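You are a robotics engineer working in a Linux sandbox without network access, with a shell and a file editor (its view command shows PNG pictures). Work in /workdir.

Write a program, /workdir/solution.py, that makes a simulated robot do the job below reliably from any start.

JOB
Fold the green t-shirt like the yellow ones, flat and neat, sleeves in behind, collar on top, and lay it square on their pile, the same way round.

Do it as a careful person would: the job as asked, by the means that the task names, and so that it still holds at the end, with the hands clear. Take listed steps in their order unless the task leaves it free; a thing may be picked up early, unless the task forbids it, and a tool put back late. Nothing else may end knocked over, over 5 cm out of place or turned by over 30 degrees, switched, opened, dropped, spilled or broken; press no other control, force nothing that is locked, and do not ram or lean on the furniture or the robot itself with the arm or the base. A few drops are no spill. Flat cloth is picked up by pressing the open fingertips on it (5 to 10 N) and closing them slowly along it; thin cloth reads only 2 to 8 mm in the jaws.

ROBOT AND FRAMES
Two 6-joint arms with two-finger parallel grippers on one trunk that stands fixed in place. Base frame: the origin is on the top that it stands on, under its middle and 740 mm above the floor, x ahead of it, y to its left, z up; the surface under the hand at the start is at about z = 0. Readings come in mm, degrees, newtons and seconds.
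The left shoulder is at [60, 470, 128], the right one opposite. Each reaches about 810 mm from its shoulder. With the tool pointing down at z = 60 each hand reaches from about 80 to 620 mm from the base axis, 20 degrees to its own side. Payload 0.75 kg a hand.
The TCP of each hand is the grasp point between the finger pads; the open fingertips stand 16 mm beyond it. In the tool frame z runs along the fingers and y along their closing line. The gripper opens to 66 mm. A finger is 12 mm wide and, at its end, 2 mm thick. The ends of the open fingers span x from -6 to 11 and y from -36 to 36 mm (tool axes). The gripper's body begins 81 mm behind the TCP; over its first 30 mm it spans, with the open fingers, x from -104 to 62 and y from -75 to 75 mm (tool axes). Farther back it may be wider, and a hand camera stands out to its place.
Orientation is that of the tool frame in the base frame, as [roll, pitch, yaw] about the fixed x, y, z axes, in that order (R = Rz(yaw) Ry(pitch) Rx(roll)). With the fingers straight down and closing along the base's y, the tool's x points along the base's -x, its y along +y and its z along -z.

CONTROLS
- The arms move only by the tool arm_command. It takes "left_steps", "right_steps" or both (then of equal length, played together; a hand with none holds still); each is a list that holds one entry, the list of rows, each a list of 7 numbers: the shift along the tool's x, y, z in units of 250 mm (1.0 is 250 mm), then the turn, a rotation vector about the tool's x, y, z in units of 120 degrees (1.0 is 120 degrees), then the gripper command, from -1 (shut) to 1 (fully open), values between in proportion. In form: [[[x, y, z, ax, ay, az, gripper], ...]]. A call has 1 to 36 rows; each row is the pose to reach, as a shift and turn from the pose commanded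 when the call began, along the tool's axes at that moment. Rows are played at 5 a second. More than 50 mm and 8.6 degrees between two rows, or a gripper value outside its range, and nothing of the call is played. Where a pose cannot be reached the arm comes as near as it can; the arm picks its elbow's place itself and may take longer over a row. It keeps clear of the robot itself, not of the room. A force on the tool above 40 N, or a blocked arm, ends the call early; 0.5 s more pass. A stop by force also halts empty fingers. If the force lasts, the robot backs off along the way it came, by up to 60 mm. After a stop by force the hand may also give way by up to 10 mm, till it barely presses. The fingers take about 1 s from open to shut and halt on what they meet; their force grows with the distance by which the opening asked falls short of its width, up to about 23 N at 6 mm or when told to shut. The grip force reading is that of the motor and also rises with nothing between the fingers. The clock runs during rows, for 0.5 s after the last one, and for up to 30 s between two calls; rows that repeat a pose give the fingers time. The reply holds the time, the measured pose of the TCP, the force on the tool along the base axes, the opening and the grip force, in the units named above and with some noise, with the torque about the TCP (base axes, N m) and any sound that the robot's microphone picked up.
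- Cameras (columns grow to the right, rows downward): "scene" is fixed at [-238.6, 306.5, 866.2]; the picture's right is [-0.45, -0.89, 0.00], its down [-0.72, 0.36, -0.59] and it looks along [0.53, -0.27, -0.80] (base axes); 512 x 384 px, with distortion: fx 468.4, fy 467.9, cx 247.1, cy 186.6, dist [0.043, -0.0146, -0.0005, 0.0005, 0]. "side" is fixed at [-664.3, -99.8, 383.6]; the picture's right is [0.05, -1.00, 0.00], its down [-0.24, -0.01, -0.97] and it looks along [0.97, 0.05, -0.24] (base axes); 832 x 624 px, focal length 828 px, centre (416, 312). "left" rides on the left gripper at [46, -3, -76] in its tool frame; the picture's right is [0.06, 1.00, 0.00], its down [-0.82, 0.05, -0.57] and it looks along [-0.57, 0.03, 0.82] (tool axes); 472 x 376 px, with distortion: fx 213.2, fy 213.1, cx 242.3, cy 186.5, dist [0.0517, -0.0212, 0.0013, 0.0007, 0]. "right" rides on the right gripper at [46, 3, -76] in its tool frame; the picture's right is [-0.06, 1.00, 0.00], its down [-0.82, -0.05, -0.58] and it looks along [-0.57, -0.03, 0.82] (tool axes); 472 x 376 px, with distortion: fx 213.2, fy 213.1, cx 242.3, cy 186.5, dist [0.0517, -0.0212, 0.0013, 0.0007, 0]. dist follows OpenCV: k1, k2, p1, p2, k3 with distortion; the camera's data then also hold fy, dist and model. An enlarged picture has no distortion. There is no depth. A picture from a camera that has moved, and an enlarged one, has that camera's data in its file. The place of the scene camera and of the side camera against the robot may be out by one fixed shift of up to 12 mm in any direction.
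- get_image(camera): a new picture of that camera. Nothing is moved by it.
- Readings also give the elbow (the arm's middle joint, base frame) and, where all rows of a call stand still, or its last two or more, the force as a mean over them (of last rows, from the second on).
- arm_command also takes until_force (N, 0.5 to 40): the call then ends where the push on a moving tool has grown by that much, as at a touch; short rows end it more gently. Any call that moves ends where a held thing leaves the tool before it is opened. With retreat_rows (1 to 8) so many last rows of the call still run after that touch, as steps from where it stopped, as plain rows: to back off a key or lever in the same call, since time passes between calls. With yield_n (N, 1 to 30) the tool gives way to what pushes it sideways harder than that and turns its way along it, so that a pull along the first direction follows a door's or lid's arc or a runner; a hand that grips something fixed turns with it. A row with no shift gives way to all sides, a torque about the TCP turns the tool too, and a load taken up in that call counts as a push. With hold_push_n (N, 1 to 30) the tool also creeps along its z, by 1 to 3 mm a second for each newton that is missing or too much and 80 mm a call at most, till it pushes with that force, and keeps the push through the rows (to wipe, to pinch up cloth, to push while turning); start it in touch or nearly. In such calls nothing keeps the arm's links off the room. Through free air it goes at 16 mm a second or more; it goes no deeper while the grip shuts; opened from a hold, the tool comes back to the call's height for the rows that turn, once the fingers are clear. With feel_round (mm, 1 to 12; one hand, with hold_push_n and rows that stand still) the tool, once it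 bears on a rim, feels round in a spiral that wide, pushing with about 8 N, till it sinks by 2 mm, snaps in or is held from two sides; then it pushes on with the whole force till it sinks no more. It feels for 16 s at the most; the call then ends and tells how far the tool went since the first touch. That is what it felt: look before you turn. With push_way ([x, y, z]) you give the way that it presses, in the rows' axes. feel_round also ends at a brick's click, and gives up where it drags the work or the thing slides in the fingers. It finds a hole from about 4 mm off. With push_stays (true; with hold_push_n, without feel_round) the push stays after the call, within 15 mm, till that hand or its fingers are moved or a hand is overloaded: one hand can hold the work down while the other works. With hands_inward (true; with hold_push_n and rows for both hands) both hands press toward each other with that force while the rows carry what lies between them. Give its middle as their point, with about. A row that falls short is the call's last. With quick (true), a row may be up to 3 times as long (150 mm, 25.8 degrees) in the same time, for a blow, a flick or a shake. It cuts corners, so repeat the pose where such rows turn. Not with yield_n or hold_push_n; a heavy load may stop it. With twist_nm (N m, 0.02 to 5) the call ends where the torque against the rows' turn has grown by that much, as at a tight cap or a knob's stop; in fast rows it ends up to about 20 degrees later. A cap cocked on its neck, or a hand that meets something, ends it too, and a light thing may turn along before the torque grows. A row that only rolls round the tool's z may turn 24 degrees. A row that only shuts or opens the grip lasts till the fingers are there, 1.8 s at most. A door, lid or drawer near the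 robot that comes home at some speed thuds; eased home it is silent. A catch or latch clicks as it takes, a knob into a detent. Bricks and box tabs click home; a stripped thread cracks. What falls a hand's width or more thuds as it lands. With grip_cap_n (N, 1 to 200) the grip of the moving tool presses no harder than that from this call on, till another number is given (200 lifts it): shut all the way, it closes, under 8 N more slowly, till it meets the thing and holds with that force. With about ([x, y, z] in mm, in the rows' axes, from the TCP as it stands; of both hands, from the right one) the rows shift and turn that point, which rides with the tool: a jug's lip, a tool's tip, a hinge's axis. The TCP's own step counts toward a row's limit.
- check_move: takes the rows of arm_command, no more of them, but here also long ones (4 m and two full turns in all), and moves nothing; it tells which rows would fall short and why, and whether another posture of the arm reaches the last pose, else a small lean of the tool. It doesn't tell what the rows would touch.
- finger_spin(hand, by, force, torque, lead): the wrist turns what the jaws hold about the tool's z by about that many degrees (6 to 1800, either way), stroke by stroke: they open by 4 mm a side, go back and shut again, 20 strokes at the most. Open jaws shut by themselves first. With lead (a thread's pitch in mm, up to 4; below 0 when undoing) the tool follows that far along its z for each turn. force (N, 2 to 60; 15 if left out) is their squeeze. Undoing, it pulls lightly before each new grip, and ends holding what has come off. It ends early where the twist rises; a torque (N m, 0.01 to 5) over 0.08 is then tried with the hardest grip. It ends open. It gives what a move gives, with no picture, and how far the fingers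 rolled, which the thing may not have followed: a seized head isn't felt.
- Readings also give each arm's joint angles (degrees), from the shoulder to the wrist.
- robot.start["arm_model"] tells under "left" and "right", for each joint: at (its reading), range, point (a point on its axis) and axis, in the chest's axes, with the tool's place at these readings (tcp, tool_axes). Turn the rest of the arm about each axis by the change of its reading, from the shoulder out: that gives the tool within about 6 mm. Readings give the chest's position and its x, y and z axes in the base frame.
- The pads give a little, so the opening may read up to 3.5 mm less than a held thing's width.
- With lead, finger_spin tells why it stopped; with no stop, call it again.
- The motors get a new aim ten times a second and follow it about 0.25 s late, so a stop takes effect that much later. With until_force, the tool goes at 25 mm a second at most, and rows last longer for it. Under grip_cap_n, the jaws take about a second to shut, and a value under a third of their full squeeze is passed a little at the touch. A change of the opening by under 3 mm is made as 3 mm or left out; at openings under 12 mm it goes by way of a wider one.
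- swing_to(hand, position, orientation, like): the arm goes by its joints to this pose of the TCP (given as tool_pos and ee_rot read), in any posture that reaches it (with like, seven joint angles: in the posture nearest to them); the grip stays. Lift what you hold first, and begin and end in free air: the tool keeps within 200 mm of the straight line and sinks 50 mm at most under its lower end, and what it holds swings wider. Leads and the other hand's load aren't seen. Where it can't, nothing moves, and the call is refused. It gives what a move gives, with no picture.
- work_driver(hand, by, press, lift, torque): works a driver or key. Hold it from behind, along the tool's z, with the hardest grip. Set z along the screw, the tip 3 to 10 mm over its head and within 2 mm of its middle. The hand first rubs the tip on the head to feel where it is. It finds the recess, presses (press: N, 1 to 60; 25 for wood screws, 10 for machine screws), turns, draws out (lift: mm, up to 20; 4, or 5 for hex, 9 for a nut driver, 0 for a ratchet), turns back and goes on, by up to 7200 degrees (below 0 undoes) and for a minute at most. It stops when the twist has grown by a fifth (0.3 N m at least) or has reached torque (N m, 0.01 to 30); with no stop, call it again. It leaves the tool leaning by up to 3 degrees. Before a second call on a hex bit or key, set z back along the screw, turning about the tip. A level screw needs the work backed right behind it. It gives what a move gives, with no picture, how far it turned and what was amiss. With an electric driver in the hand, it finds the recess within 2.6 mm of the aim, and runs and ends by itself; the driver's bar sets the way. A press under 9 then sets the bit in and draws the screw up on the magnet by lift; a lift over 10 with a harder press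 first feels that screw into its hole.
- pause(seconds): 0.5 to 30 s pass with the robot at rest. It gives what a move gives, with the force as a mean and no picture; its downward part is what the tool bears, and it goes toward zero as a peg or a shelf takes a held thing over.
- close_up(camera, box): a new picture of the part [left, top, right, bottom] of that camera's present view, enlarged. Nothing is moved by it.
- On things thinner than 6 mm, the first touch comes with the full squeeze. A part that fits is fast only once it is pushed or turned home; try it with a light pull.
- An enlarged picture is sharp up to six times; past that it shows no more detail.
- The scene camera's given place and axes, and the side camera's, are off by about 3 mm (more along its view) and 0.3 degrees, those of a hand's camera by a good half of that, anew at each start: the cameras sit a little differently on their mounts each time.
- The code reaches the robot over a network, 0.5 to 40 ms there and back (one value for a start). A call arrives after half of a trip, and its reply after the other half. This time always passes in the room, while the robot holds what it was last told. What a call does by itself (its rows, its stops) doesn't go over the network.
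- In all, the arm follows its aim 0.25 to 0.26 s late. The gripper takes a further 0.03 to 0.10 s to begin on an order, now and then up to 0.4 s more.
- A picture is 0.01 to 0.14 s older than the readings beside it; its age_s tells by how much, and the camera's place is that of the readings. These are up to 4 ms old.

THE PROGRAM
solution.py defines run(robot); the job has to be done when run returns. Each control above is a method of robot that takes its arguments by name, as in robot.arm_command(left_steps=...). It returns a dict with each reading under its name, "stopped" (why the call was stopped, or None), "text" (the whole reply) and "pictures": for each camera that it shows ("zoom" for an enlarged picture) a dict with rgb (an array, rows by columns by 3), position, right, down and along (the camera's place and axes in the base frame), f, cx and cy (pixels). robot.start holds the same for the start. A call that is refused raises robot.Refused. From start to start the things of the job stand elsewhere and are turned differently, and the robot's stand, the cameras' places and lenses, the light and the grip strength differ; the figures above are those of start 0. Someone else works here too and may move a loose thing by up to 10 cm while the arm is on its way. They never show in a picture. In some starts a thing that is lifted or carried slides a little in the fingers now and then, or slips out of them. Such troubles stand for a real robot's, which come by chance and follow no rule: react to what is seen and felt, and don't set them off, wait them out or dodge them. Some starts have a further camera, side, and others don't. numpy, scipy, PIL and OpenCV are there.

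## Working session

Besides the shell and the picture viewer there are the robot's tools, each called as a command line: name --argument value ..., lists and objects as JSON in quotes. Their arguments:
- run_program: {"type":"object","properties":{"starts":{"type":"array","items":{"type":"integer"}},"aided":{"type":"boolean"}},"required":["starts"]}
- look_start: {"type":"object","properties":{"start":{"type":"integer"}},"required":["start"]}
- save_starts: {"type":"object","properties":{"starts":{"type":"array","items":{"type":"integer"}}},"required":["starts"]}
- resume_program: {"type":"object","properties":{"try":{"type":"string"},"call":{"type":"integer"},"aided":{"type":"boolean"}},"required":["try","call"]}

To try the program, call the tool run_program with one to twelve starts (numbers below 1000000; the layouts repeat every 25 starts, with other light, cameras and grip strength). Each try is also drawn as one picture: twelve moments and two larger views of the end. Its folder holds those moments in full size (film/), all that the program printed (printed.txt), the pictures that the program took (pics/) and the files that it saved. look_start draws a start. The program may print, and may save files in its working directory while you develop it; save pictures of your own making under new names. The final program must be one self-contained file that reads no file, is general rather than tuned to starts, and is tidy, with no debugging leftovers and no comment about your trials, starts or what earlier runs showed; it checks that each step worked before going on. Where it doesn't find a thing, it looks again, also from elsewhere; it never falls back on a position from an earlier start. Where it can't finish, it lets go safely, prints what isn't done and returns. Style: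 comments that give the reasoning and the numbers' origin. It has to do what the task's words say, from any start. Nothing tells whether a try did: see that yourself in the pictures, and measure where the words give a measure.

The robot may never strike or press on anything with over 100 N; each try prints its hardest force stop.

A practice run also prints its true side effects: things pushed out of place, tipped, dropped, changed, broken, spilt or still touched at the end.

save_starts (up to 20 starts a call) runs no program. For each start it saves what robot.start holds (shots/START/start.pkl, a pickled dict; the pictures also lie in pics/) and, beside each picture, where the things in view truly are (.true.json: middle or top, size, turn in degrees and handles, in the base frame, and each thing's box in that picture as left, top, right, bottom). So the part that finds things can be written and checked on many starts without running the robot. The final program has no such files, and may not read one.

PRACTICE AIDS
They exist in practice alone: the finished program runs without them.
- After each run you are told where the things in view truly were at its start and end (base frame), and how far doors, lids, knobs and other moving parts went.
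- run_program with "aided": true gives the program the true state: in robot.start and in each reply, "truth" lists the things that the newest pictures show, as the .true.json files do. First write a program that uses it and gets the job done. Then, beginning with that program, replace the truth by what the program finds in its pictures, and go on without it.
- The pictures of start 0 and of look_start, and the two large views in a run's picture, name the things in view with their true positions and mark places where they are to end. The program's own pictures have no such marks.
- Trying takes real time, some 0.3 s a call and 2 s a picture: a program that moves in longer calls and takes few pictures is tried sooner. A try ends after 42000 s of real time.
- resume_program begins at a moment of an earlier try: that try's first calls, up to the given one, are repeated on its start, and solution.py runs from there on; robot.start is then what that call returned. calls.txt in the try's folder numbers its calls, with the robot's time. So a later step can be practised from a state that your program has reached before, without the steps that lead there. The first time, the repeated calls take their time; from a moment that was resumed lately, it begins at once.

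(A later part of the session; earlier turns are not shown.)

```bash
cd /workdir && wc -l src/*.py dev/*.py tools/*.py && cat src/a_head.py src/c_arms.py
```

```text
    68 src/a_head.py
    72 src/b_kin.py
   132 src/c_arms.py
   161 src/d_view.py
   178 src/e_see.py
    94 src/f_room.py
   273 src/g_skills.py
   113 src/h_shirt.py
   286 src/i_job.py
    24 dev/aided1.py
    91 dev/hooks.py
     9 dev/var1.py
    13 dev/var2.py
    13 dev/var3.py
    20 dev/var4.py
    10 tools/after.py
    77 tools/ba.py
    10 tools/baskets.py
     5 tools/build.py
    31 tools/cam.py
     3 tools/colours.py
    30 tools/dry.py
     4 tools/lib.py
    17 tools/montage.py
    27 tools/necks.py
    18 tools/nips.py
    14 tools/pick.py
    30 tools/places.py
    11 tools/rec.py
    47 tools/sfm.py
    11 tools/sheet.py
    13 tools/shots.py
   150 tools/sim.py
    33 tools/stages.py
    10 tools/strips.py
    15 tools/templ.py
    21 tools/top.py
     7 tools/truth.py
  2141 total
"""Fold the green t-shirt like the yellow ones and lay it on their pile.

Units: mm, degrees, base frame.
"""
import contextlib
import itertools

import cv2
import numpy as np
from scipy import ndimage, optimize, special
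from scipy.spatial.transform import Rotation as Rot

HANDS = L, R = 'left', 'right'
SIDE, OTHER = {L: 1, R: -1}, {L: R, R: L}


class Setback(Exception):
    """A step did not work; the shirt has to be looked at anew."""


class Blocked(Setback):
    """A move was not begun, because it is out of reach or its way is not free."""


def unit(degrees):
    return np.array([np.cos(np.radians(degrees)), np.sin(np.radians(degrees))])


def heading(v):
    return float(np.degrees(np.arctan2(v[1], v[0])))


def wrap(degrees, period=360):
    return (degrees + period / 2) % period - period / 2


def norm(v):
    return np.linalg.norm(v, axis=-1)


def at(xy, z):
    return np.array([xy[0], xy[1], z], float)


def placed(points, origin, turn):
    """Plane points, turned about zero and then shifted to origin."""
    c, s = unit(turn)
    return np.asarray(points, float) @ np.array([[c, s], [-s, c]]) + origin



def along(points, spacing=8.):
    """Evenly spread points on a line through the given ones."""
    return np.vstack([np.linspace(a, b, int(norm(np.subtract(b, a)) / spacing) + 1, endpoint=False)
                      for a, b in zip(points, points[1:])])


class Lie:
    """How a thing lies: the origin and heading of its own frame on the table."""

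    def __init__(self, origin, turn):
        self.origin, self.turn = origin, turn

    def world(self, points):
        return placed(points, self.origin, self.turn)

    def own(self, points):
        return placed(points - self.origin, 0, -self.turn)

# -------------------------------------------------------------------- moving
GRIP = 20.    # N; asked for as a force, the grip is as firm on a thin wad as on a thick one


class Pose:
    """Where a hand's fingertips are to be, its yaw and lean (see tool_axes), and its opening."""

    def __init__(self, tip, yaw, lean=(0, 0), opening=OPEN):
        self.tip, self.lean = np.array(tip, float), np.array(lean, float)
        self.yaw, self.opening = yaw, opening

    def but(self, **changes):
        return Pose(**{**vars(self), **changes})

    def moved(self, xy=(0, 0), z=0., **changes):
        return self.but(tip=self.tip + at(xy, z), **changes)

    def toward(self, other, part):
        return Pose(**{k: v + (vars(other)[k] - v) * part for k, v in vars(self).items()})


class Arms:
    """Moves the hands through poses of the base frame and keeps track of what was commanded."""

    def __init__(self, robot):
        self.robot, self.reading = robot, robot.start
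        self.offsets, self.room = {h: np.zeros(6) for h in HANDS}, None
        self.commanded = {h: self.read_pose(h) for h in HANDS}
        self.pose = {h: Pose(self.tip(h), heading(-self.commanded[h][1][:2, 0]), opening=self.width(h))
                     for h in HANDS}

    def read_pose(self, hand):
        return (np.array(self.reading[hand + '_tool_pos'], float),
                Rot.from_euler('xyz', self.reading[hand + '_ee_rot'], degrees=True).as_matrix())

    def tip(self, hand):
        """Where the fingertips truly are: the reading, corrected by the joints' offsets."""
        q = joint_angles(hand, self.reading)
        tcp, axes = forward(hand, q + self.offsets[hand])
        return self.read_pose(hand)[0] + tcp - forward(hand, q)[0] + FINGERTIP * axes[:, 2]

    def width(self, hand):
        return self.reading[hand + '_gripper_width']

    def holds(self, hand):
        """Empty jaws shut to 0.0; the thinnest pinch of cloth reads over a millimetre."""
        return self.pose[hand].opening == 0 and self.width(hand) > 0.6

    def body(self, hand):
        return body(hand, joint_angles(hand, self.reading) + self.offsets[hand])

    def clearance(self, bodies):
        gaps = [self.room.clearance(balls) for balls in bodies.values()] if self.room else []
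        return min([gap_between(*bodies.values())] + gaps)

    def joints_for(self, hand, pose, most_tilt=130):
        """Joint readings for a pose. High or far poses are reached by tilting the tool outward."""
        upright, across = tool_axes(pose.yaw, pose.lean), at(unit(azimuth(hand, pose.tip) - 90), 0)
        swing = turned(np.eye(3), 3 * across)
        axes = upright
        for _ in range(0, most_tilt + 1, 3):
            q = inverse(hand, pose.tip - FINGERTIP * axes[:, 2], axes)
            if q is not None and in_reach(q - self.offsets[hand]):
                return q - self.offsets[hand]
            axes = swing @ axes
        return None

    def move(self, *legs, step=45.):
        """Go through the legs (hand -> Pose; 'step' -> mm a row) on straight lines, both hands at once."""
        hands = [h for h in HANDS if any(h in leg for leg in legs)]
        if not hands:
            return
        now, aims = dict(self.pose), []
        for leg in legs:
            end = {h: leg.get(h, now[h]) for h in hands}
            count = max(max(norm(end[h].tip - now[h].tip) / leg.get('step', step),
                            norm(at(end[h].lean - now[h].lean, end[h].yaw - now[h].yaw)) / 7.5)
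                        for h in hands)
            count = max(int(np.ceil(count)), 1)
            aims += [{h: now[h].toward(end[h], k / count) for h in hands} for k in range(1, count + 1)]
            now = end
        rows = self.rows_for(aims)
        for first in range(0, len(rows), 36):
            self.play(rows[first:first + 36])

    def rows_for(self, aims):
        """hand -> (TCP, axes, Pose) for each row, with rows added where a step would be too long."""
        rows, last = [], dict(self.commanded)
        bodies = {h: self.body(h) for h in HANDS}
        # A hand that is already too close to something may still move away from it.
        least = min(self.clearance(bodies) - 5, -5)
        for aim in aims:
            goal = {}
            for hand, pose in aim.items():
                q = self.joints_for(hand, pose)
                if q is None:
                    raise Blocked(f'the {hand} hand cannot reach {pose.tip.round()}')
                goal[hand], bodies[hand] = forward(hand, q), body(hand, q + self.offsets[hand])
            if self.clearance(bodies) < least:
                raise Blocked('the way of a hand is not free')
            shift = {h: goal[h][0] - last[h][0] for h in aim}
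            turn = {h: Rot.from_matrix(goal[h][1] @ last[h][1].T).as_rotvec(degrees=True) for h in aim}
            count = 1 + int(max(max(norm(shift[h]) / 49.5, norm(turn[h]) / 8.5) for h in aim))
            for part in np.arange(1, count + 1) / count:
                rows.append({h: (last[h][0] + part * shift[h], turned(last[h][1], part * turn[h]), aim[h])
                             for h in aim})
            last = goal
        return rows

    def play(self, rows):
        steps = {}
        for hand in rows[0]:
            origin, frame = self.commanded[hand]
            steps[hand + '_steps'] = [[
                [*map(float, frame.T @ (pos - origin) / 250),
                 *map(float, Rot.from_matrix(frame.T @ axes).as_rotvec(degrees=True) / 120),
                 float(np.clip(2 * pose.opening / OPEN - 1, -1, 1))]
                for pos, axes, pose in (row[hand] for row in rows)]]
        self.reading = self.robot.arm_command(**steps, grip_cap_n=GRIP)
        # Lag and friction leave a hand up to 30 mm off its aim; more than that is a row that fell short.
        short = ('out of reach' in self.reading['text']
                 or max(norm(self.read_pose(h)[0] - rows[-1][h][0]) for h in rows[0]) > 45)
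        if not (self.reading['stopped'] or short):
            for hand, (pos, axes, pose) in rows[-1].items():
                self.commanded[hand], self.pose[hand] = (pos, axes), pose
            return
        reached = min(rows, key=lambda row: sum(norm(self.read_pose(h)[0] - row[h][0]) for h in row))
        for hand in reached:
            self.commanded[hand] = self.read_pose(hand)
            self.pose[hand] = reached[hand][2].but(tip=self.tip(hand))
        raise Setback(self.reading['stopped'] or 'a hand fell short of its aim')
```

```bash
cd /workdir && cat src/g_skills.py src/h_shirt.py
```

```text
# -------------------------------------------------------------------- skills
# Fingertips (x, y, z), yaw and lean of the right hand; the left one mirrors it. The tour shows
# wall and table from varied wrist angles, for the calibration. From the first lookout a hand sees
# the table under it and, between its fingers, the middle; from the second it sees the middle whole.
TOUR = [(380, -170, 190, 45, 0), (330, -130, 160, 75, 20), (190, -210, 280, 140, 0),
        (190, -220, 290, 65, 0), (350, -300, 290, -5, 0), (340, -230, 300, 40, 0)]
LOOKOUTS = [(380, -300, 330, 90, 0), (380, -240, 350, 90, 22)]
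# The leans to choose from for a hand that holds cloth; x is away from its shoulder.
LEANS = np.array([(0, 0)] + [size * unit(way) for size in range(15, 110, 15)
                             for way in range(0, 360, 30) if size <= 60 or unit(way)[0] > .4])
CLOTH = 4.       # thickness of the shirt lying flat, back and front together
PRESS = 5.       # at 400 mm from its shoulder an arm gives 1.5 N a mm, so this presses with about 8 N
JAWS = 30.       # opening for a pinch: it takes in a corner and little else
ROOMY = 25.      # a gap that leaves room for the arms' lag and for the cameras' error


def mirrored(hand, x, y, z, yaw, lean):
    return Pose((x, -y * SIDE[hand], z), -yaw * SIDE[hand], lean * unit(-yaw * SIDE[hand]))


def green_mask(views, height=CLOTH):
    """The map of the shirt. A hand that hides a part of it may cut it into patches."""
    mask = largest(fuse(views, greenness, height) > 0, share=.1)
    if mask.sum() * CELL ** 2 < 50 ** 2:
        raise Setback('the green shirt is not in view')
    return mask


def crowding(gap):
    """The cost of a gap: nothing where it is roomy, steeply more as it closes."""
    return (np.maximum(ROOMY - gap, 0) / 8) ** 2 + 10 * np.maximum(3 - gap, 0)


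class Skills:
    """Looking, pinching, carrying and letting go."""

    def __init__(self, robot):
        self.robot, self.arms, self.errors = robot, Arms(robot), {}
        self.room, self.views = None, []

    def pictures(self, *cameras):
        views = []
        for camera in cameras:
            picture = self.robot.get_image(camera=camera)['pictures'][camera]
            views.append(View(camera, picture, self.arms.reading))
            if camera in self.errors:
                views[-1].correct(self.errors[camera])
        return views

    def enlarged(self, view, points):
        """An enlarged picture of these points, by a camera that still is where it took that view."""
        uv = view.pixels(points)
        box = np.r_[uv.min(0), uv.max(0)]
        if (box < 0).any() or (box[2:] > view.rgb.shape[1::-1]).any():
            return []
        picture = self.robot.close_up(camera=view.camera, box=[int(edge) for edge in box])['pictures']['zoom']
        zoom = View(view.camera, picture, self.arms.reading)
        zoom.correct(self.errors[view.camera])
        return [zoom]

    def go(self, poses):
        """Take empty hands to poses: straight, or by a detour, or one after the other.

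        The still row at the end lets the arms settle, for a picture is older than its readings.
        """
        now = {h: self.arms.pose[h] for h in poses}
        up = {h: p.moved(z=max(120 - p.tip[2], 0)) for h, p in now.items()}
        ahead = {h: p.but(tip=np.maximum(p.tip, (240, -np.inf, 200))) for h, p in now.items()}
        back = {h: p.moved(-110 * unit(azimuth(h, p.tip))) for h, p in up.items()}
        routes = [[up, poses], [up, ahead, poses], [back, poses]]
        routes += [[{h: via[h]} for h in order for via in (detour, poses)]
                   for detour in (up, ahead, back) for order in itertools.permutations(poses)]
        for route in routes:
            with contextlib.suppress(Blocked):
                return self.arms.move(*route, poses)
        raise Blocked('a hand finds no free way')

    def view_from(self, poses):
        self.go(poses)
        return self.pictures(*poses)

    def get_bearings(self):
        """Calibrate the hands and their cameras, and find wall, basket and pile."""
        views = []
        for stop in TOUR + LOOKOUTS:
            views += self.view_from({h: mirrored(h, *stop) for h in HANDS})
        views += self.pictures('scene')
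        # The wall stands about a finger's width behind the table's edge.
        errors, agreeing = calibrate(views, far_edge(views) + 15)
        if agreeing < 100:
            raise Setback('the cameras do not agree with each other')
        self.errors = errors
        self.arms.offsets = {h: errors[h][6:] for h in HANDS}
        self.room = self.arms.room = Room(views)
        self.views = views

    def free_hands(self):
        return [h for h in HANDS if self.arms.pose[h].opening > 0]

    def rest(self, *hands):
        home = {h: mirrored(h, *LOOKOUTS[0]) for h in hands}
        self.go({h: p for h, p in home.items() if norm(p.tip - self.arms.pose[h].tip) > 1})

    def survey(self):
        """Look at the table with the free hands."""
        hands = self.free_hands()
        self.rest(*hands)
        self.views = self.pictures('scene', *hands)
        self.views += self.view_from({h: mirrored(h, *LOOKOUTS[1]) for h in hands})

    def look_at(self, hand, xy, distance=330.):
        """A picture that has this point amid its clear band, as steep as the arm can make it."""
        yaw = azimuth(hand, xy)
        for lean in range(0, 60, 5):
            # The camera is 92 mm behind the fingertips and 46 mm beside them; the band
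            # above the fingers has its middle 10 degrees ahead of the tool's axis.
            camera = at(xy, 0) - distance * tool_axes(yaw, (lean + 10) * unit(yaw))[:, 2]
            pose = Pose(camera + tool_axes(yaw, lean * unit(yaw)) @ (-46, 0, 92), yaw, lean * unit(yaw))
            if self.arms.joints_for(hand, pose, 0) is not None:
                with contextlib.suppress(Blocked):
                    return self.view_from({hand: pose})
        return []

    def postures(self, hand, tip, yaw, opening):
        """Poses in which to pinch at tip, as (cost, pose, body), best first.

        The jaws should close across yaw. Leaning about their closing line keeps both tips on the
        cloth and adds reach; turning off yaw does too, and both make room for the other hand.
        """
        found, straight = [], azimuth(hand, tip)
        for turn, lean in itertools.product(range(-180, 180, 15), range(-30, 60, 10)):
            off, twist = wrap(turn, 180), wrap(yaw + turn - straight)
            if abs(twist) > 150 or abs(off) > 60:
                continue
            pose = Pose(tip, straight + twist, lean * unit(straight + twist), opening)
            joints = [self.arms.joints_for(hand, pose.moved(z=z), 0) for z in (20, -10)]
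            if all(q is not None for q in joints):
                balls = body(hand, joints[1] + self.arms.offsets[hand])
                cost = (off / 20) ** 2 + (lean / 25) ** 2 + (twist / 100) ** 2
                found.append((cost + crowding(self.room.clearance(balls) + 10), pose, balls))
        if not found:
            raise Blocked(f'the {hand} hand cannot reach {np.round(tip)}')
        return sorted(found, key=lambda option: option[0])[:30]

    def aim(self, finders, jaws, height):
        """The best poses for the finders' points that keep the two hands clear of each other."""
        mask = green_mask(self.views, height)
        found = {h: find(mask) for h, find in finders.items()}
        options = [self.postures(h, at(found[h][0], self.room.ground(found[h][0])), found[h][1], jaws)
                   if h in found else [(0, None, self.arms.body(h))] for h in HANDS]
        pair = min(itertools.product(*options),
                   key=lambda p: p[0][0] + p[1][0] + crowding(gap_between(p[0][2], p[1][2])))
        return {h: option[1] for h, option in zip(HANDS, pair) if h in found}

    def pinch(self, finders, jaws=JAWS, height=CLOTH):
        """Pinch the cloth. A finder (one for each hand) gives a point and a yaw from the shirt's map."""
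        for harder in (1, 1.5, 2):
            # A last look from close by sharpens the aim, and shows if the shirt was moved meanwhile.
            planned = self.aim(finders, jaws, height)
            self.views += self.view_from({h: p.moved(-1.8 * p.lean, 130, opening=OPEN)
                                          for h, p in planned.items()})
            self.nip(self.aim(finders, jaws, height), PRESS * harder)
            finders = {h: find for h, find in finders.items() if not self.arms.holds(h)}
            if not finders:
                return
            self.release(*finders)
            self.survey()
        raise Setback('the cloth could not be pinched')

    def nip(self, poses, press):
        """Press the open fingertips on the cloth, shut them along it and lift it a little."""
        arms = self.arms
        arms.move({h: p.moved(z=55) for h, p in poses.items()},
                  {'step': 20, **{h: p.moved(z=16) for h, p in poses.items()}})
        # Friction holds each hand some millimetres off its aim, and will do so again on the way down.
        lags = {h: np.clip(arms.tip(h) - p.moved(z=16).tip, (-8, -8, -2), (8, 8, 14)) for h, p in poses.items()}
        poses = {h: p.but(tip=p.tip - lags[h]) for h, p in poses.items()}
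        arms.move({'step': 9, **poses})
        give = {h: norm((p.tip - SHOULDER[h])[:2]) / 400 for h, p in poses.items()}    # a longer arm is softer
        poses = {h: p.but(tip=at(p.tip, arms.tip(h)[2] - lags[h][2] - press * give[h])) for h, p in poses.items()}
        shut = {h: p.but(opening=0) for h, p in poses.items()}
        lifted = {'step': 15, **{h: p.moved(z=40) for h, p in shut.items()}}
        try:
            arms.move(poses, shut, shut, lifted)
        except Setback as stop:
            # A pleat that gives way between the closing jaws is taken for a thing that has been lost.
            if 'left the tool' not in str(stop):
                raise
            arms.move(shut, lifted)

    def leanings(self, hand, pose):
        """The leans with which a hand reaches a pose: the poses, their costs and their bodies."""
        found = []
        for lean in placed(LEANS, 0, azimuth(hand, pose.tip)):
            q = self.arms.joints_for(hand, pose.but(lean=lean), 0)
            if q is not None:
                balls = body(hand, q + self.arms.offsets[hand])
                cost = (norm(lean) / 35) ** 2 + (q[3] / 70) ** 2 + crowding(self.room.clearance(balls))
                found.append((pose.but(lean=lean), cost, balls))
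        if not found:
            raise Blocked(f'the {hand} hand cannot reach {pose.tip.round()}')
        return list(zip(*found))

    def path_through(self, stations):
        """Poses at most 150 mm apart through the stations. The jaws turn as the cloth does."""
        def facing(tips):
            return heading(tips[L] - tips[R]) if len(tips) == 2 else azimuth(*next(iter(tips.items())))

        path = [{h: self.arms.pose[h] for h in stations[0]}]
        for station in stations:
            start = {h: p.tip for h, p in path[-1].items()}
            count = 1 + int(max(norm(station[h] - start[h]) for h in start) / 150)
            for part in np.arange(1, count + 1) / count:
                tips = {h: start[h] + part * (station[h] - start[h]) for h in start}
                turn = wrap(facing(tips) - facing({h: p.tip for h, p in path[-1].items()}))
                # The wrist rolls 175 degrees either way; leaning may use up the last 35 of them.
                path.append({h: p.but(tip=tips[h], yaw=np.clip(p.yaw + turn, azimuth(h, tips[h]) - 140,
                                                               azimuth(h, tips[h]) + 140))
                             for h, p in path[-1].items()})
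        return path[1:]

    def guide(self, *stations, step=40.):
        """Take the held cloth through stations (hand -> fingertips), and check that it is still held.

        Each hand in turn gets the cheapest smooth run of leans that keeps it clear of the other.
        """
        hands, path = list(stations[0]), self.path_through(stations)
        options = {h: [self.leanings(h, poses[h]) for poses in path] for h in hands}
        bodies = {h: [None if h in hands else self.arms.body(h)] * len(path) for h in HANDS}
        for hand in hands + hands[:-1]:
            total, leans, came_from = np.zeros(1), [self.arms.pose[hand].lean], []
            for (poses, costs, balls), other in zip(options[hand], bodies[OTHER[hand]]):
                before, leans = leans, np.array([p.lean for p in poses])
                steps = total + (norm(leans[:, None] - before) / 22) ** 2
                came_from.append(steps.argmin(1))
                total = steps.min(1) + costs + [crowding(gap_between(b, other)) if other else 0 for b in balls]
            best = total.argmin()
            for n in reversed(range(len(path))):
                path[n][hand], _, bodies[hand][n] = (column[best] for column in options[hand][n])
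                best = came_from[n][best]
        self.arms.move(*path, step=step)
        for hand in hands:
            if not self.arms.holds(hand):
                raise Setback(f'the {hand} hand has lost the cloth')

    def carry(self, aims):
        """Take both hands up to the aims, rising first so that the cloth is not dragged over things.

        They turn about their middle, and keep the cloth as taut all the way as it is to be there.
        """
        now, stations = {h: self.arms.pose[h].tip for h in HANDS}, []
        middles = np.array([(tips[L] + tips[R])[:2] / 2 for tips in (now, aims)])
        spans = np.array([(tips[L] - tips[R])[:2] for tips in (now, aims)])
        turn = wrap(heading(spans[1]) - heading(spans[0]))
        for part, rise in ((.1, .35), (.35, .75), (.7, .95), (1, 1)):
            middle = middles[0] + part * (middles[1] - middles[0])
            z = {h: now[h][2] + rise * (aims[h] - now[h])[2] for h in HANDS}
            half = unit(heading(spans[0]) + part * turn) * np.sqrt(norm(spans[1]) ** 2 - (z[L] - z[R]) ** 2) / 2
            stations.append({h: at(middle + SIDE[h] * half, z[h]) for h in HANDS})
        self.guide(*stations, step=45)

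    def release(self, *hands):
        """Make up for the way that friction has cost, open, and rise slowly so that the cloth drops off."""
        arms = self.arms
        lags = {h: np.clip(arms.pose[h].tip - arms.tip(h), -8, 8)[:2] for h in hands}
        if len(hands) == 2:    # what the taut cloth holds them back by is no lag
            across = unit(heading(arms.pose[L].tip - arms.pose[R].tip))
            lags = {h: lags[h] - across * (across @ (lags[h] - lags[OTHER[h]])) / 2 for h in hands}
        there = {h: arms.pose[h].moved(lags[h]) for h in hands}
        opened = {h: p.but(opening=max(JAWS, p.opening)) for h, p in there.items()}
        arms.move(there, opened, {'step': 20, **{h: p.moved(-.5 * p.lean, 40) for h, p in opened.items()}})


# ----------------------------------------------------------------- the shirt
# Its own frame: a runs from the hem to the collar, b to the left of that. The left half of its
# outline was measured on the shirt lying flat.
HEM, ARMPIT, CUFF, SLEEVE = np.array([(0., 156.), (250., 156.), (238., 197.), (312., 247.)])
SEAM, COLLAR_TIP, NAPE = np.array([(380., 152.), (423., 52.), (411., 20.)])
MIRROR = np.array([1, -1])
INSET = 14.    # an edge or corner is pinched this far in
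# Stretches of the outline by which the shirt is recognised. Each has the cloth on its right.
HEM_RIM = np.array([(120, -HEM[1]), HEM * MIRROR, HEM, (120, HEM[1])])
NECK_RIM = np.array([(400, 105), COLLAR_TIP, NAPE, NAPE * MIRROR, COLLAR_TIP * MIRROR, (400, -105)])
SLEEVE_RIM = np.vstack([CUFF, SLEEVE, SEAM, NECK_RIM[1:-1]])
FITS = 4.8    # mm; a rim that is there is missed by less on average, the best other place by more


def other_side(rim):
    return rim[::-1] * MIRROR


def below_shoulder(b):
    """The point to pinch on the shoulder line, so far from the shirt's middle."""
    return np.array([np.interp(b, (COLLAR_TIP[1], SEAM[1]), (COLLAR_TIP[0], SEAM[0])) - INSET - 1, b])


def probes(rim):
    """Points 5 mm outside and inside of a rim, and their signed distances from the cloth's edge."""
    points = along(rim)
    ahead = np.diff(np.vstack([points, rim[-1]]), axis=0)
    outward = placed(ahead / norm(ahead)[:, None], 0, 90)
    return np.vstack([points + 5 * outward, points - 5 * outward]), np.repeat((5, -5), len(points))


class Match(Lie):
    """The lie, near a given one, that puts a rim on the mask's outline; miss is its mean miss in mm."""

    def __init__(self, mask, rim, near):
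        distance, (points, expected) = signed_distance(mask), probes(rim)
        middle = points.mean(0)

        def misses(x):
            return lookup(distance, placed(points - middle, x[:2], x[2] / 2)) - expected

        x = np.r_[near.world(middle), near.turn * 2]    # a degree moves the rim by about 2 mm
        for scale in (15, 3):
            x = optimize.least_squares(misses, x, loss='cauchy', f_scale=scale, diff_step=1e-3).x
        super().__init__(placed(-middle, x[:2], x[2] / 2), wrap(x[2] / 2))
        self.rim, self.miss = rim, np.minimum(abs(misses(x)), 20).mean()

    def finder(self, point, yaw=0.):
        """A finder for this point of the shirt's own frame; it keeps the point INSET inside the edge."""
        def find(mask):
            now = Match(mask, self.rim, self)
            if now.miss > max(self.miss, FITS) + 2:
                raise Setback('the shirt no longer lies as it did')
            line = spots(abs(signed_distance(mask) + INSET) < .6 * CELL)
            return line[norm(line - now.world(point)).argmin()], now.turn + yaw
        return find


def recognise(mask, *rims):
    """The best match of one of these rims anywhere on the mask's outline, or None if none fits."""
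    distance, outline, options = signed_distance(mask), outline_of(mask), []
    for rim in rims:
        (points, expected), anchor = probes(rim), rim[len(rim) // 2]
        for turn in range(0, 360, 5):
            found = lookup(distance, outline[:, None] + placed(points[::3] - anchor, 0, turn))
            miss = np.minimum(abs(found - expected[::3]), 20).mean(1)
            options.append((miss.min(), rim, Lie(outline[miss.argmin()] - placed(anchor, 0, turn), turn)))
    _, rim, lie = min(options, key=lambda option: option[0])
    match = Match(mask, rim, lie)
    return match if match.miss < FITS else None


def corner_toward(direction, near, radius):
    """A finder for the cloth's outermost corner toward a heading, within radius of a point."""
    def find(mask):
        points, outline = spots(mask), outline_of(mask)
        close = outline[norm(outline - near) < radius]
        if len(close) < 8:
            raise Setback('a corner of the shirt is not where it should be')
        reach = close @ unit(direction)
        tip = close[(reach > reach.max() - CELL) & (norm(close - close[reach.argmax()]) < 12)].mean(0)
        outward = heading(tip - points[norm(points - tip) < 30].mean(0))
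        return tip - INSET * unit(outward), outward
    return find


def edges(mask, lie, stations):
    """The least and the greatest b of the cloth at each of these values of a."""
    across = np.arange(-300., 300)
    on = lookup(np.float32(mask), lie.world(plane(stations, across, 0)[..., :2].reshape(-1, len(across), 2))) > .5
    return across[on.argmax(1)], across[::-1][on[:, ::-1].argmax(1)]


def neckline(view, lie, height):
    """How much darker it is inside the front's neckline than on its ribbing, or None if that is hidden.

    The front is cut out about 60 mm deep; the back has only a flat band there.
    """
    steps = []
    for depth in (50, 56, 62, 68):
        b = np.linspace(-.9, .9, 41)
        arc = np.c_[COLLAR_TIP[0] - depth * (1 - abs(b) ** 2.3), COLLAR_TIP[1] * b]
        outward = placed(np.gradient(arc, axis=0), 0, 90)
        outward /= norm(outward)[:, None]
        bands = lie.world(arc + np.arange(-12, 13, 2)[:, None, None] * outward)
        rgb, seen = view.sample(np.dstack([bands, np.full(bands.shape[:2], height)]))
        if (seen & (rgb[..., 1] >= rgb[..., 0])).mean() < .9:
            return None
        light = np.log(rgb[..., 1] + 5).mean(1)
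        steps.append(light[-5:].mean() - light[:5].mean())
    return max(steps)
```

```bash
cd /workdir && cat src/i_job.py
```

```text
# ------------------------------------------------------------------- the job
# This cloth is limp: whatever lies outside the line between the two hands flops over. So each hold
# lays open what the next one needs: one corner, two far corners, the shoulders, the line of a fold.
HIGH = 545.        # the shirt hangs free from any of its points
STRETCH = 12.      # friction keeps two hands about this much closer than they are told to be
DIAGONAL = norm(SLEEVE - HEM * MIRROR) - 2 * INSET + STRETCH
TAPER = 5.         # the folded strip is this much narrower a side at the hem, which is to be hidden
LOOP = 8.          # cloth that each half of a fold's round takes up
WAD = 10.          # cloth between the fingertips and the crest of the fold that they hold
STRIP = 10.        # height of the strip's edges
TURNING = 150.
LEAD = 82.
CLOSING = 90.
PEEL = 0.
EDGE_IN = 17.
GRIP_B = 142.
TAUT = 22.
DRAG = 65.
DRAG_T = 30.
SLEEVES = False
AGAIN = False
HEM_FIRST = False


class Folder(Skills):
    """The steps of the job. Each ends in a state that it has checked, or raises Setback."""

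    def take_corner(self):
        """Pinch the corner that sticks out farthest; gives the hand that has it."""
        # Seen from aside, a bulge of a heap seems to stick out beyond it: look from above.
        middle = spots(largest(green_mask(self.views))).mean(0)
        self.views += self.look_at(L if middle[1] > 0 else R, middle)
        mask = largest(green_mask(self.views))
        outline, middle = outline_of(mask), spots(mask).mean(0)
        within = {h: self.room.access(h, outline) > -15 for h in HANDS}
        out = norm(outline - middle) * (within[L] | within[R])
        while out.any():
            hand, corner = L if within[L][out.argmax()] else R, outline[out.argmax()]
            with contextlib.suppress(Blocked):
                self.rest(OTHER[hand])
                self.pinch({hand: corner_toward(heading(corner - middle), corner, 35)})
                return hand
            out[norm(outline - corner) < 50] = 0
        raise Setback('the shirt is out of reach')

    def trail(self, hand):
        """Let the shirt hang from one hand, then draw its lowest end out on the table."""
        lie = self.room.place(np.array([(-40, -70), (220, -70), (220, 70), (-40, 70)]),
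                              [(hand, (0, 0), 590), (OTHER[hand], (0, 0), REACH), (hand, (330, 0), REACH)],
                              SIDE[hand] * np.arange(90, 151, 15))
        tip = self.arms.pose[hand].tip
        self.guide({hand: at(tip, 130)}, {hand: np.maximum(tip, (170, -np.inf, 330))},
                   {hand: at(lie.world((-20, 0)), HIGH)}, step=48)
        self.guide({hand: at(lie.world((330, 0)), 260)}, step=35)
        return lie

    def take_far_corners(self, hand):
        """From a hold with one hand to two far-apart corners in both.

        Wherever a shirt is held, a corner hangs lowest; from a corner, it is an opposite one.
        """
        for _ in range(3):
            lie = self.trail(hand)
            self.survey()
            # To the scene camera, the part that still hangs would seem to lie beyond the lowest end.
            self.views = [view for view in self.views if view.camera in HANDS]
            self.pinch({OTHER[hand]: corner_toward(lie.turn + 180, lie.origin, 260)})
            # A dragged cloth that rises to a hand is longer than its span by 0.7 of that rise.
            held = self.arms.pose[hand].tip
            if norm((held - self.arms.pose[OTHER[hand]].tip)[:2]) + .7 * held[2] > DIAGONAL - 60:
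                return
            self.guide({hand: at(held, 60)})
            self.release(hand)
            self.rest(hand)
            hand = OTHER[hand]
        raise Setback('no two corners of the shirt were found')

    def lay(self, span, start, end, depth, outline, visits, headings):
        """Let the shirt hang that deep between the hands, and lay it down as they go from start to end.

        These count along the frame of outline (its left half) and visits; see Room.place.
        """
        starts, ends = ({h: np.array([a, SIDE[h] * span / 2]) for h in HANDS} for a in (start, end))
        visits = visits + [(h, ends[h], LONG_REACH) for h in HANDS]
        lie = self.room.place(np.vstack([outline, other_side(np.array(outline))]), visits, headings, starts)
        self.carry({h: at(lie.world(starts[h]), depth + 45) for h in HANDS})
        self.guide({h: at(lie.world(ends[h]), 15) for h in HANDS}, step=35)
        self.release(*HANDS)
        return lie

    def lay_diagonal(self):
        """Laid down by two far corners, the shirt lies doubled with its shoulders or its hem open."""
        self.lay(DIAGONAL, -340 - DRAG, 0, 340, [(10, 250), (-230, 170), (-330, 130)],
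                 [(h, (-250, -15 * SIDE[h]), REACH) for h in HANDS] + [(L, (-150, 230), REACH), (L, (-290, 142), REACH)], range(-30, 31, 5))

    def lay_by_sleeves(self, neck):
        left = 1 if unit(neck.turn)[0] > 0 else -1
        sides = {h: SIDE[h] * left for h in HANDS}
        self.pinch({h: corner_toward(neck.turn + 75 * sides[h], neck.world(SLEEVE * (1, sides[h])), 110) for h in HANDS})
        self.lay_diagonal()

    def lay_by(self, end, point, yaw):
        """Take an end of the shirt by a point and its mirror image, and lay it down with the collar away."""
        left = 1 if unit(end.turn)[0] > 0 else -1    # the side of the shirt that lies to the robot's left
        sides = {h: SIDE[h] * left for h in HANDS}
        self.pinch({h: end.finder(point * (1, sides[h]), yaw * sides[h]) for h in HANDS})
        span = np.clip(norm(self.arms.pose[L].tip - self.arms.pose[R].tip), 2 * point[1] - 10, 2 * point[1] + 15)
        depth = max(point[0], COLLAR_TIP[0] - point[0]) + 7
        start = point[0] + (-depth - DRAG if point[0] > 200 else depth + DRAG_T)
        # The free part of the table runs aslant, from beside the post to beyond the pile.
        return self.lay(span + TAUT, start, point[0], depth, [(435, 60), (385, 170), (250, 190), (-20, 160)],
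                 [(R, (385, -98), REACH), (L, (INSET, -93), REACH), (L, below_shoulder(GRIP_B), REACH + 60)]
                 + [(h, (INSET, SIDE[h] * 142), REACH + 50) for h in HANDS], range(-50, -4, 5))

    def find_ends(self, laid):
        """The matches of the hem and of the shoulders where they lie open, and whether the shirt is flat."""
        self.survey()
        mask = green_mask(self.views)
        hem = recognise(mask, HEM_RIM)
        neck = recognise(mask, SLEEVE_RIM, other_side(SLEEVE_RIM))
        if laid:
            near, far = Match(mask, HEM_RIM, laid), Match(mask, NECK_RIM, laid)
            hem = near if near.miss < 9 else hem
            neck = far if far.miss < FITS else neck
            if hem is near and neck is far and -45 < hem.own(neck.world(NAPE))[0] - NAPE[0] < 15:
                return hem, neck, abs(hem.own(neck.world(NAPE))[1] - NAPE[1]) < 40
        return hem, neck, False

    def front_up(self, neck):
        """Whether the neckline shows, seen from close by."""
        patch = np.array([at(neck.world((a, b)), CLOTH) for a in (320, 435) for b in (-85, 85)])
        self.zooms = [zoom for view in self.views[-2:] for zoom in self.enlarged(view, patch)]
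        hand = max(HANDS, key=lambda h: self.room.access(h, patch.mean(0)[None, :2])[0])
        for view in self.look_at(hand, patch.mean(0), 300):
            self.zooms += self.enlarged(view, patch)
        self.views += self.zooms
        self.rest(hand)
        return True

    def spread(self):
        """Lay the shirt down by one end after the other, till it lies flat on its back."""
        done, laid = [], None
        for _ in range(9):
            hem, neck, flat = self.find_ends(laid)
            front = neck and self.front_up(neck)
            if flat and front and not (done[-1] == 'hem' and AGAIN):
                return hem, neck
            if neck and not laid and SLEEVES and 'sleeves' not in done:
                self.lay_by_sleeves(neck)
                done.append('sleeves')
            elif neck and not (laid and not front) and done[-2:] != ['shoulders'] * 2 and not (laid and hem and done[-1] == 'shoulders' and HEM_FIRST):
                laid = self.lay_by(neck, below_shoulder(GRIP_B), 0)
                done.append('shoulders')
            elif hem and not (laid and neck and not front) and done[-1:] != ['hem']:
                laid = self.lay_by(hem, HEM + (INSET, -INSET), -45)
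                done.append('hem')
            else:
                self.take_far_corners(self.take_corner())
                self.lay_diagonal()
                done, laid = [], None
        raise Setback('the shirt would not lie flat on its back')

    def fold_sides(self, hem, neck):
        """Fold both sides in behind, in one move.

        Lifted by the line of its near fold, the shirt hangs with that side behind it. The other side
        is laid down first, moving away; then the hands turn back and lay the middle on top of it.
        """
        upper = L if neck.turn > 0 else R    # the hand that takes the shoulder
        lower, near = OTHER[upper], np.array([1, SIDE[upper]])
        edge = {upper: self.room.pile.width / 2, lower: self.room.pile.width / 2 - TAPER}
        held = {upper: below_shoulder(edge[upper] + LOOP), lower: np.array([INSET, edge[lower] + LOOP])}
        self.pinch({upper: neck.finder(held[upper] * near), lower: hem.finder(held[lower] * near)})
        ends = {upper: held[upper][0] + STRETCH / 2, lower: held[lower][0] - STRETCH / 2}
        # Where the fingertips would end if they went on to lay the shirt down whole.
        whole = {h: WAD - 3 * edge[h] - 2 * LOOP for h in HANDS}
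        path = [({h: whole[h] + 420 for h in HANDS}, 375), ({h: whole[h] + LEAD for h in HANDS}, TURNING),
                ({h: -.75 * edge[h] for h in HANDS}, 145), ({h: .15 * edge[h] for h in HANDS}, 50),
                ({h: edge[h] - WAD for h in HANDS}, 14)]
        path = [({h: near * (ends[h], b[h]) for h in HANDS}, z) for b, z in path]
        outline = near * [(-10, -130), (-10, 100), (200, 100), (SLEEVE[0], 150), (430, 100), (430, -130)]
        visits = [(h, path[n][0][h], LONG_REACH + 30) for h in HANDS for n in (1, -1)]
        visits += [(h, (200, SIDE[h] * 80), REACH) for h in HANDS]
        lie = self.room.place(outline, visits, SIDE[upper] * np.arange(25, 81, 5), path[0][0])
        stations = [{h: at(lie.world(points[h]), z) for h in HANDS} for points, z in path]
        self.carry(stations[0])
        self.guide(stations[1], step=32)
        self.guide(*stations[2:], step=28)
        self.release(*HANDS)
        return lie

    def find_strip(self, lie):
        """The folded strip's lie, by its edges and the tips of its collar."""
        self.survey()
        mask = green_mask(self.views, STRIP)
        stations = np.arange(30., 380, 10)
        low, high = edges(mask, lie, stations)
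        slope, offset = np.polyfit(stations, (low + high) / 2, 1)
        lie = Lie(lie.world((0, offset)), lie.turn + np.degrees(np.arctan(slope)))
        cloth = lie.own(spots(mask))
        collar = cloth[abs(cloth[:, 1]) < 70, 0].max()
        if np.percentile(high - low, 80) > self.room.pile.width + 45:
            raise Setback('the sides did not fold in')
        return Lie(lie.world((collar - COLLAR_TIP[0], 0)), lie.turn)

    def look_at_pile(self):
        """Views of the pile from above, and from the scene camera."""
        pile = self.room.pile
        views = [view for end in (-1, 1)
                 for view in self.look_at(R, pile.middle + end * 50 * unit(azimuth(R, pile.middle)), 400)]
        self.rest(R)
        return views + self.pictures('scene')

    def stack(self, lie):
        """Lift the strip by the line of its last fold, and lay both halves on the pile, collar on top."""
        pile = self.room.pile = Pile(self.look_at_pile(), self.room.pile)    # it may have been moved
        self.room.update([])
        length = pile.length + 6
        fold = COLLAR_TIP[0] - length - LOOP

        def by_edge(hand):
            def find(mask):
                edge = np.median(edges(mask, lie, fold + np.arange(-30, 31, 10))[hand == L])
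                return lie.world((fold, edge - SIDE[hand] * EDGE_IN)), lie.turn + CLOSING
            return find

        self.pinch({h: by_edge(h) for h in HANDS}, 40, STRIP)
        taken = {h: self.arms.pose[h].tip for h in HANDS}
        on_pile, apart = Lie(pile.middle, pile.heading), norm(taken[L] - taken[R]) + STRETCH / 2 * (CLOSING > 0)

        def over(ahead, height):
            return {h: at(on_pile.world((ahead, SIDE[h] * apart / 2)), pile.top + height) for h in HANDS}

        self.guide({h: at(taken[h][:2] + PEEL * unit(lie.turn), length + 25) for h in HANDS}, step=30)
        self.carry(over(length / 2 + 55, length + 25))
        # The mast can keep the left arm from the pile's near end; the right hand then does the rest.
        for short in range(0, 100, 15):
            with contextlib.suppress(Blocked):
                end = 15 + short - length / 2
                self.guide(over(end + 30, 32), over(end, 24), step=26)
                return self.release(*HANDS)
        raise Blocked('the pile is out of reach')

    def inspect(self):
        self.survey()
        self.views += self.look_at_pile()

    def let_go(self):
        """Put whatever is held down on the free table, and take the hands away."""
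        arms = self.arms
        shut = [h for h in HANDS if arms.pose[h].opening == 0]
        lifted = [h for h in shut if arms.holds(h) and arms.pose[h].tip[2] > 110]
        with contextlib.suppress(Setback):
            if len(lifted) == 2:
                self.guide({h: at(arms.pose[h].tip, 80) for h in HANDS})
                lifted = []
        with contextlib.suppress(Setback):
            self.release(*(h for h in shut if h not in lifted[:1]))
        with contextlib.suppress(Setback):
            self.rest(*self.free_hands())
        for hand in lifted[:1]:
            with contextlib.suppress(Setback):
                spot = self.room.place(np.array([(-150, -150), (150, -150), (150, 150), (-150, 150)]),
                                       [(h, (0, 0), 580) for h in HANDS], [0]).origin
                self.guide({hand: at(spot, 400)}, {hand: at(spot, 70)})
            with contextlib.suppress(Setback):
                self.release(hand)
                self.rest(hand)


def run(robot):
    folder = Folder(robot)
    folder.get_bearings()
    for attempt in range(ATTEMPTS):
        try:
            folder.stack(folder.find_strip(folder.fold_sides(*folder.spread())))
            folder.inspect()
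            return
        except Setback as setback:
            print(f'Setback: {setback}')
            folder.let_go()


ATTEMPTS = 3
```

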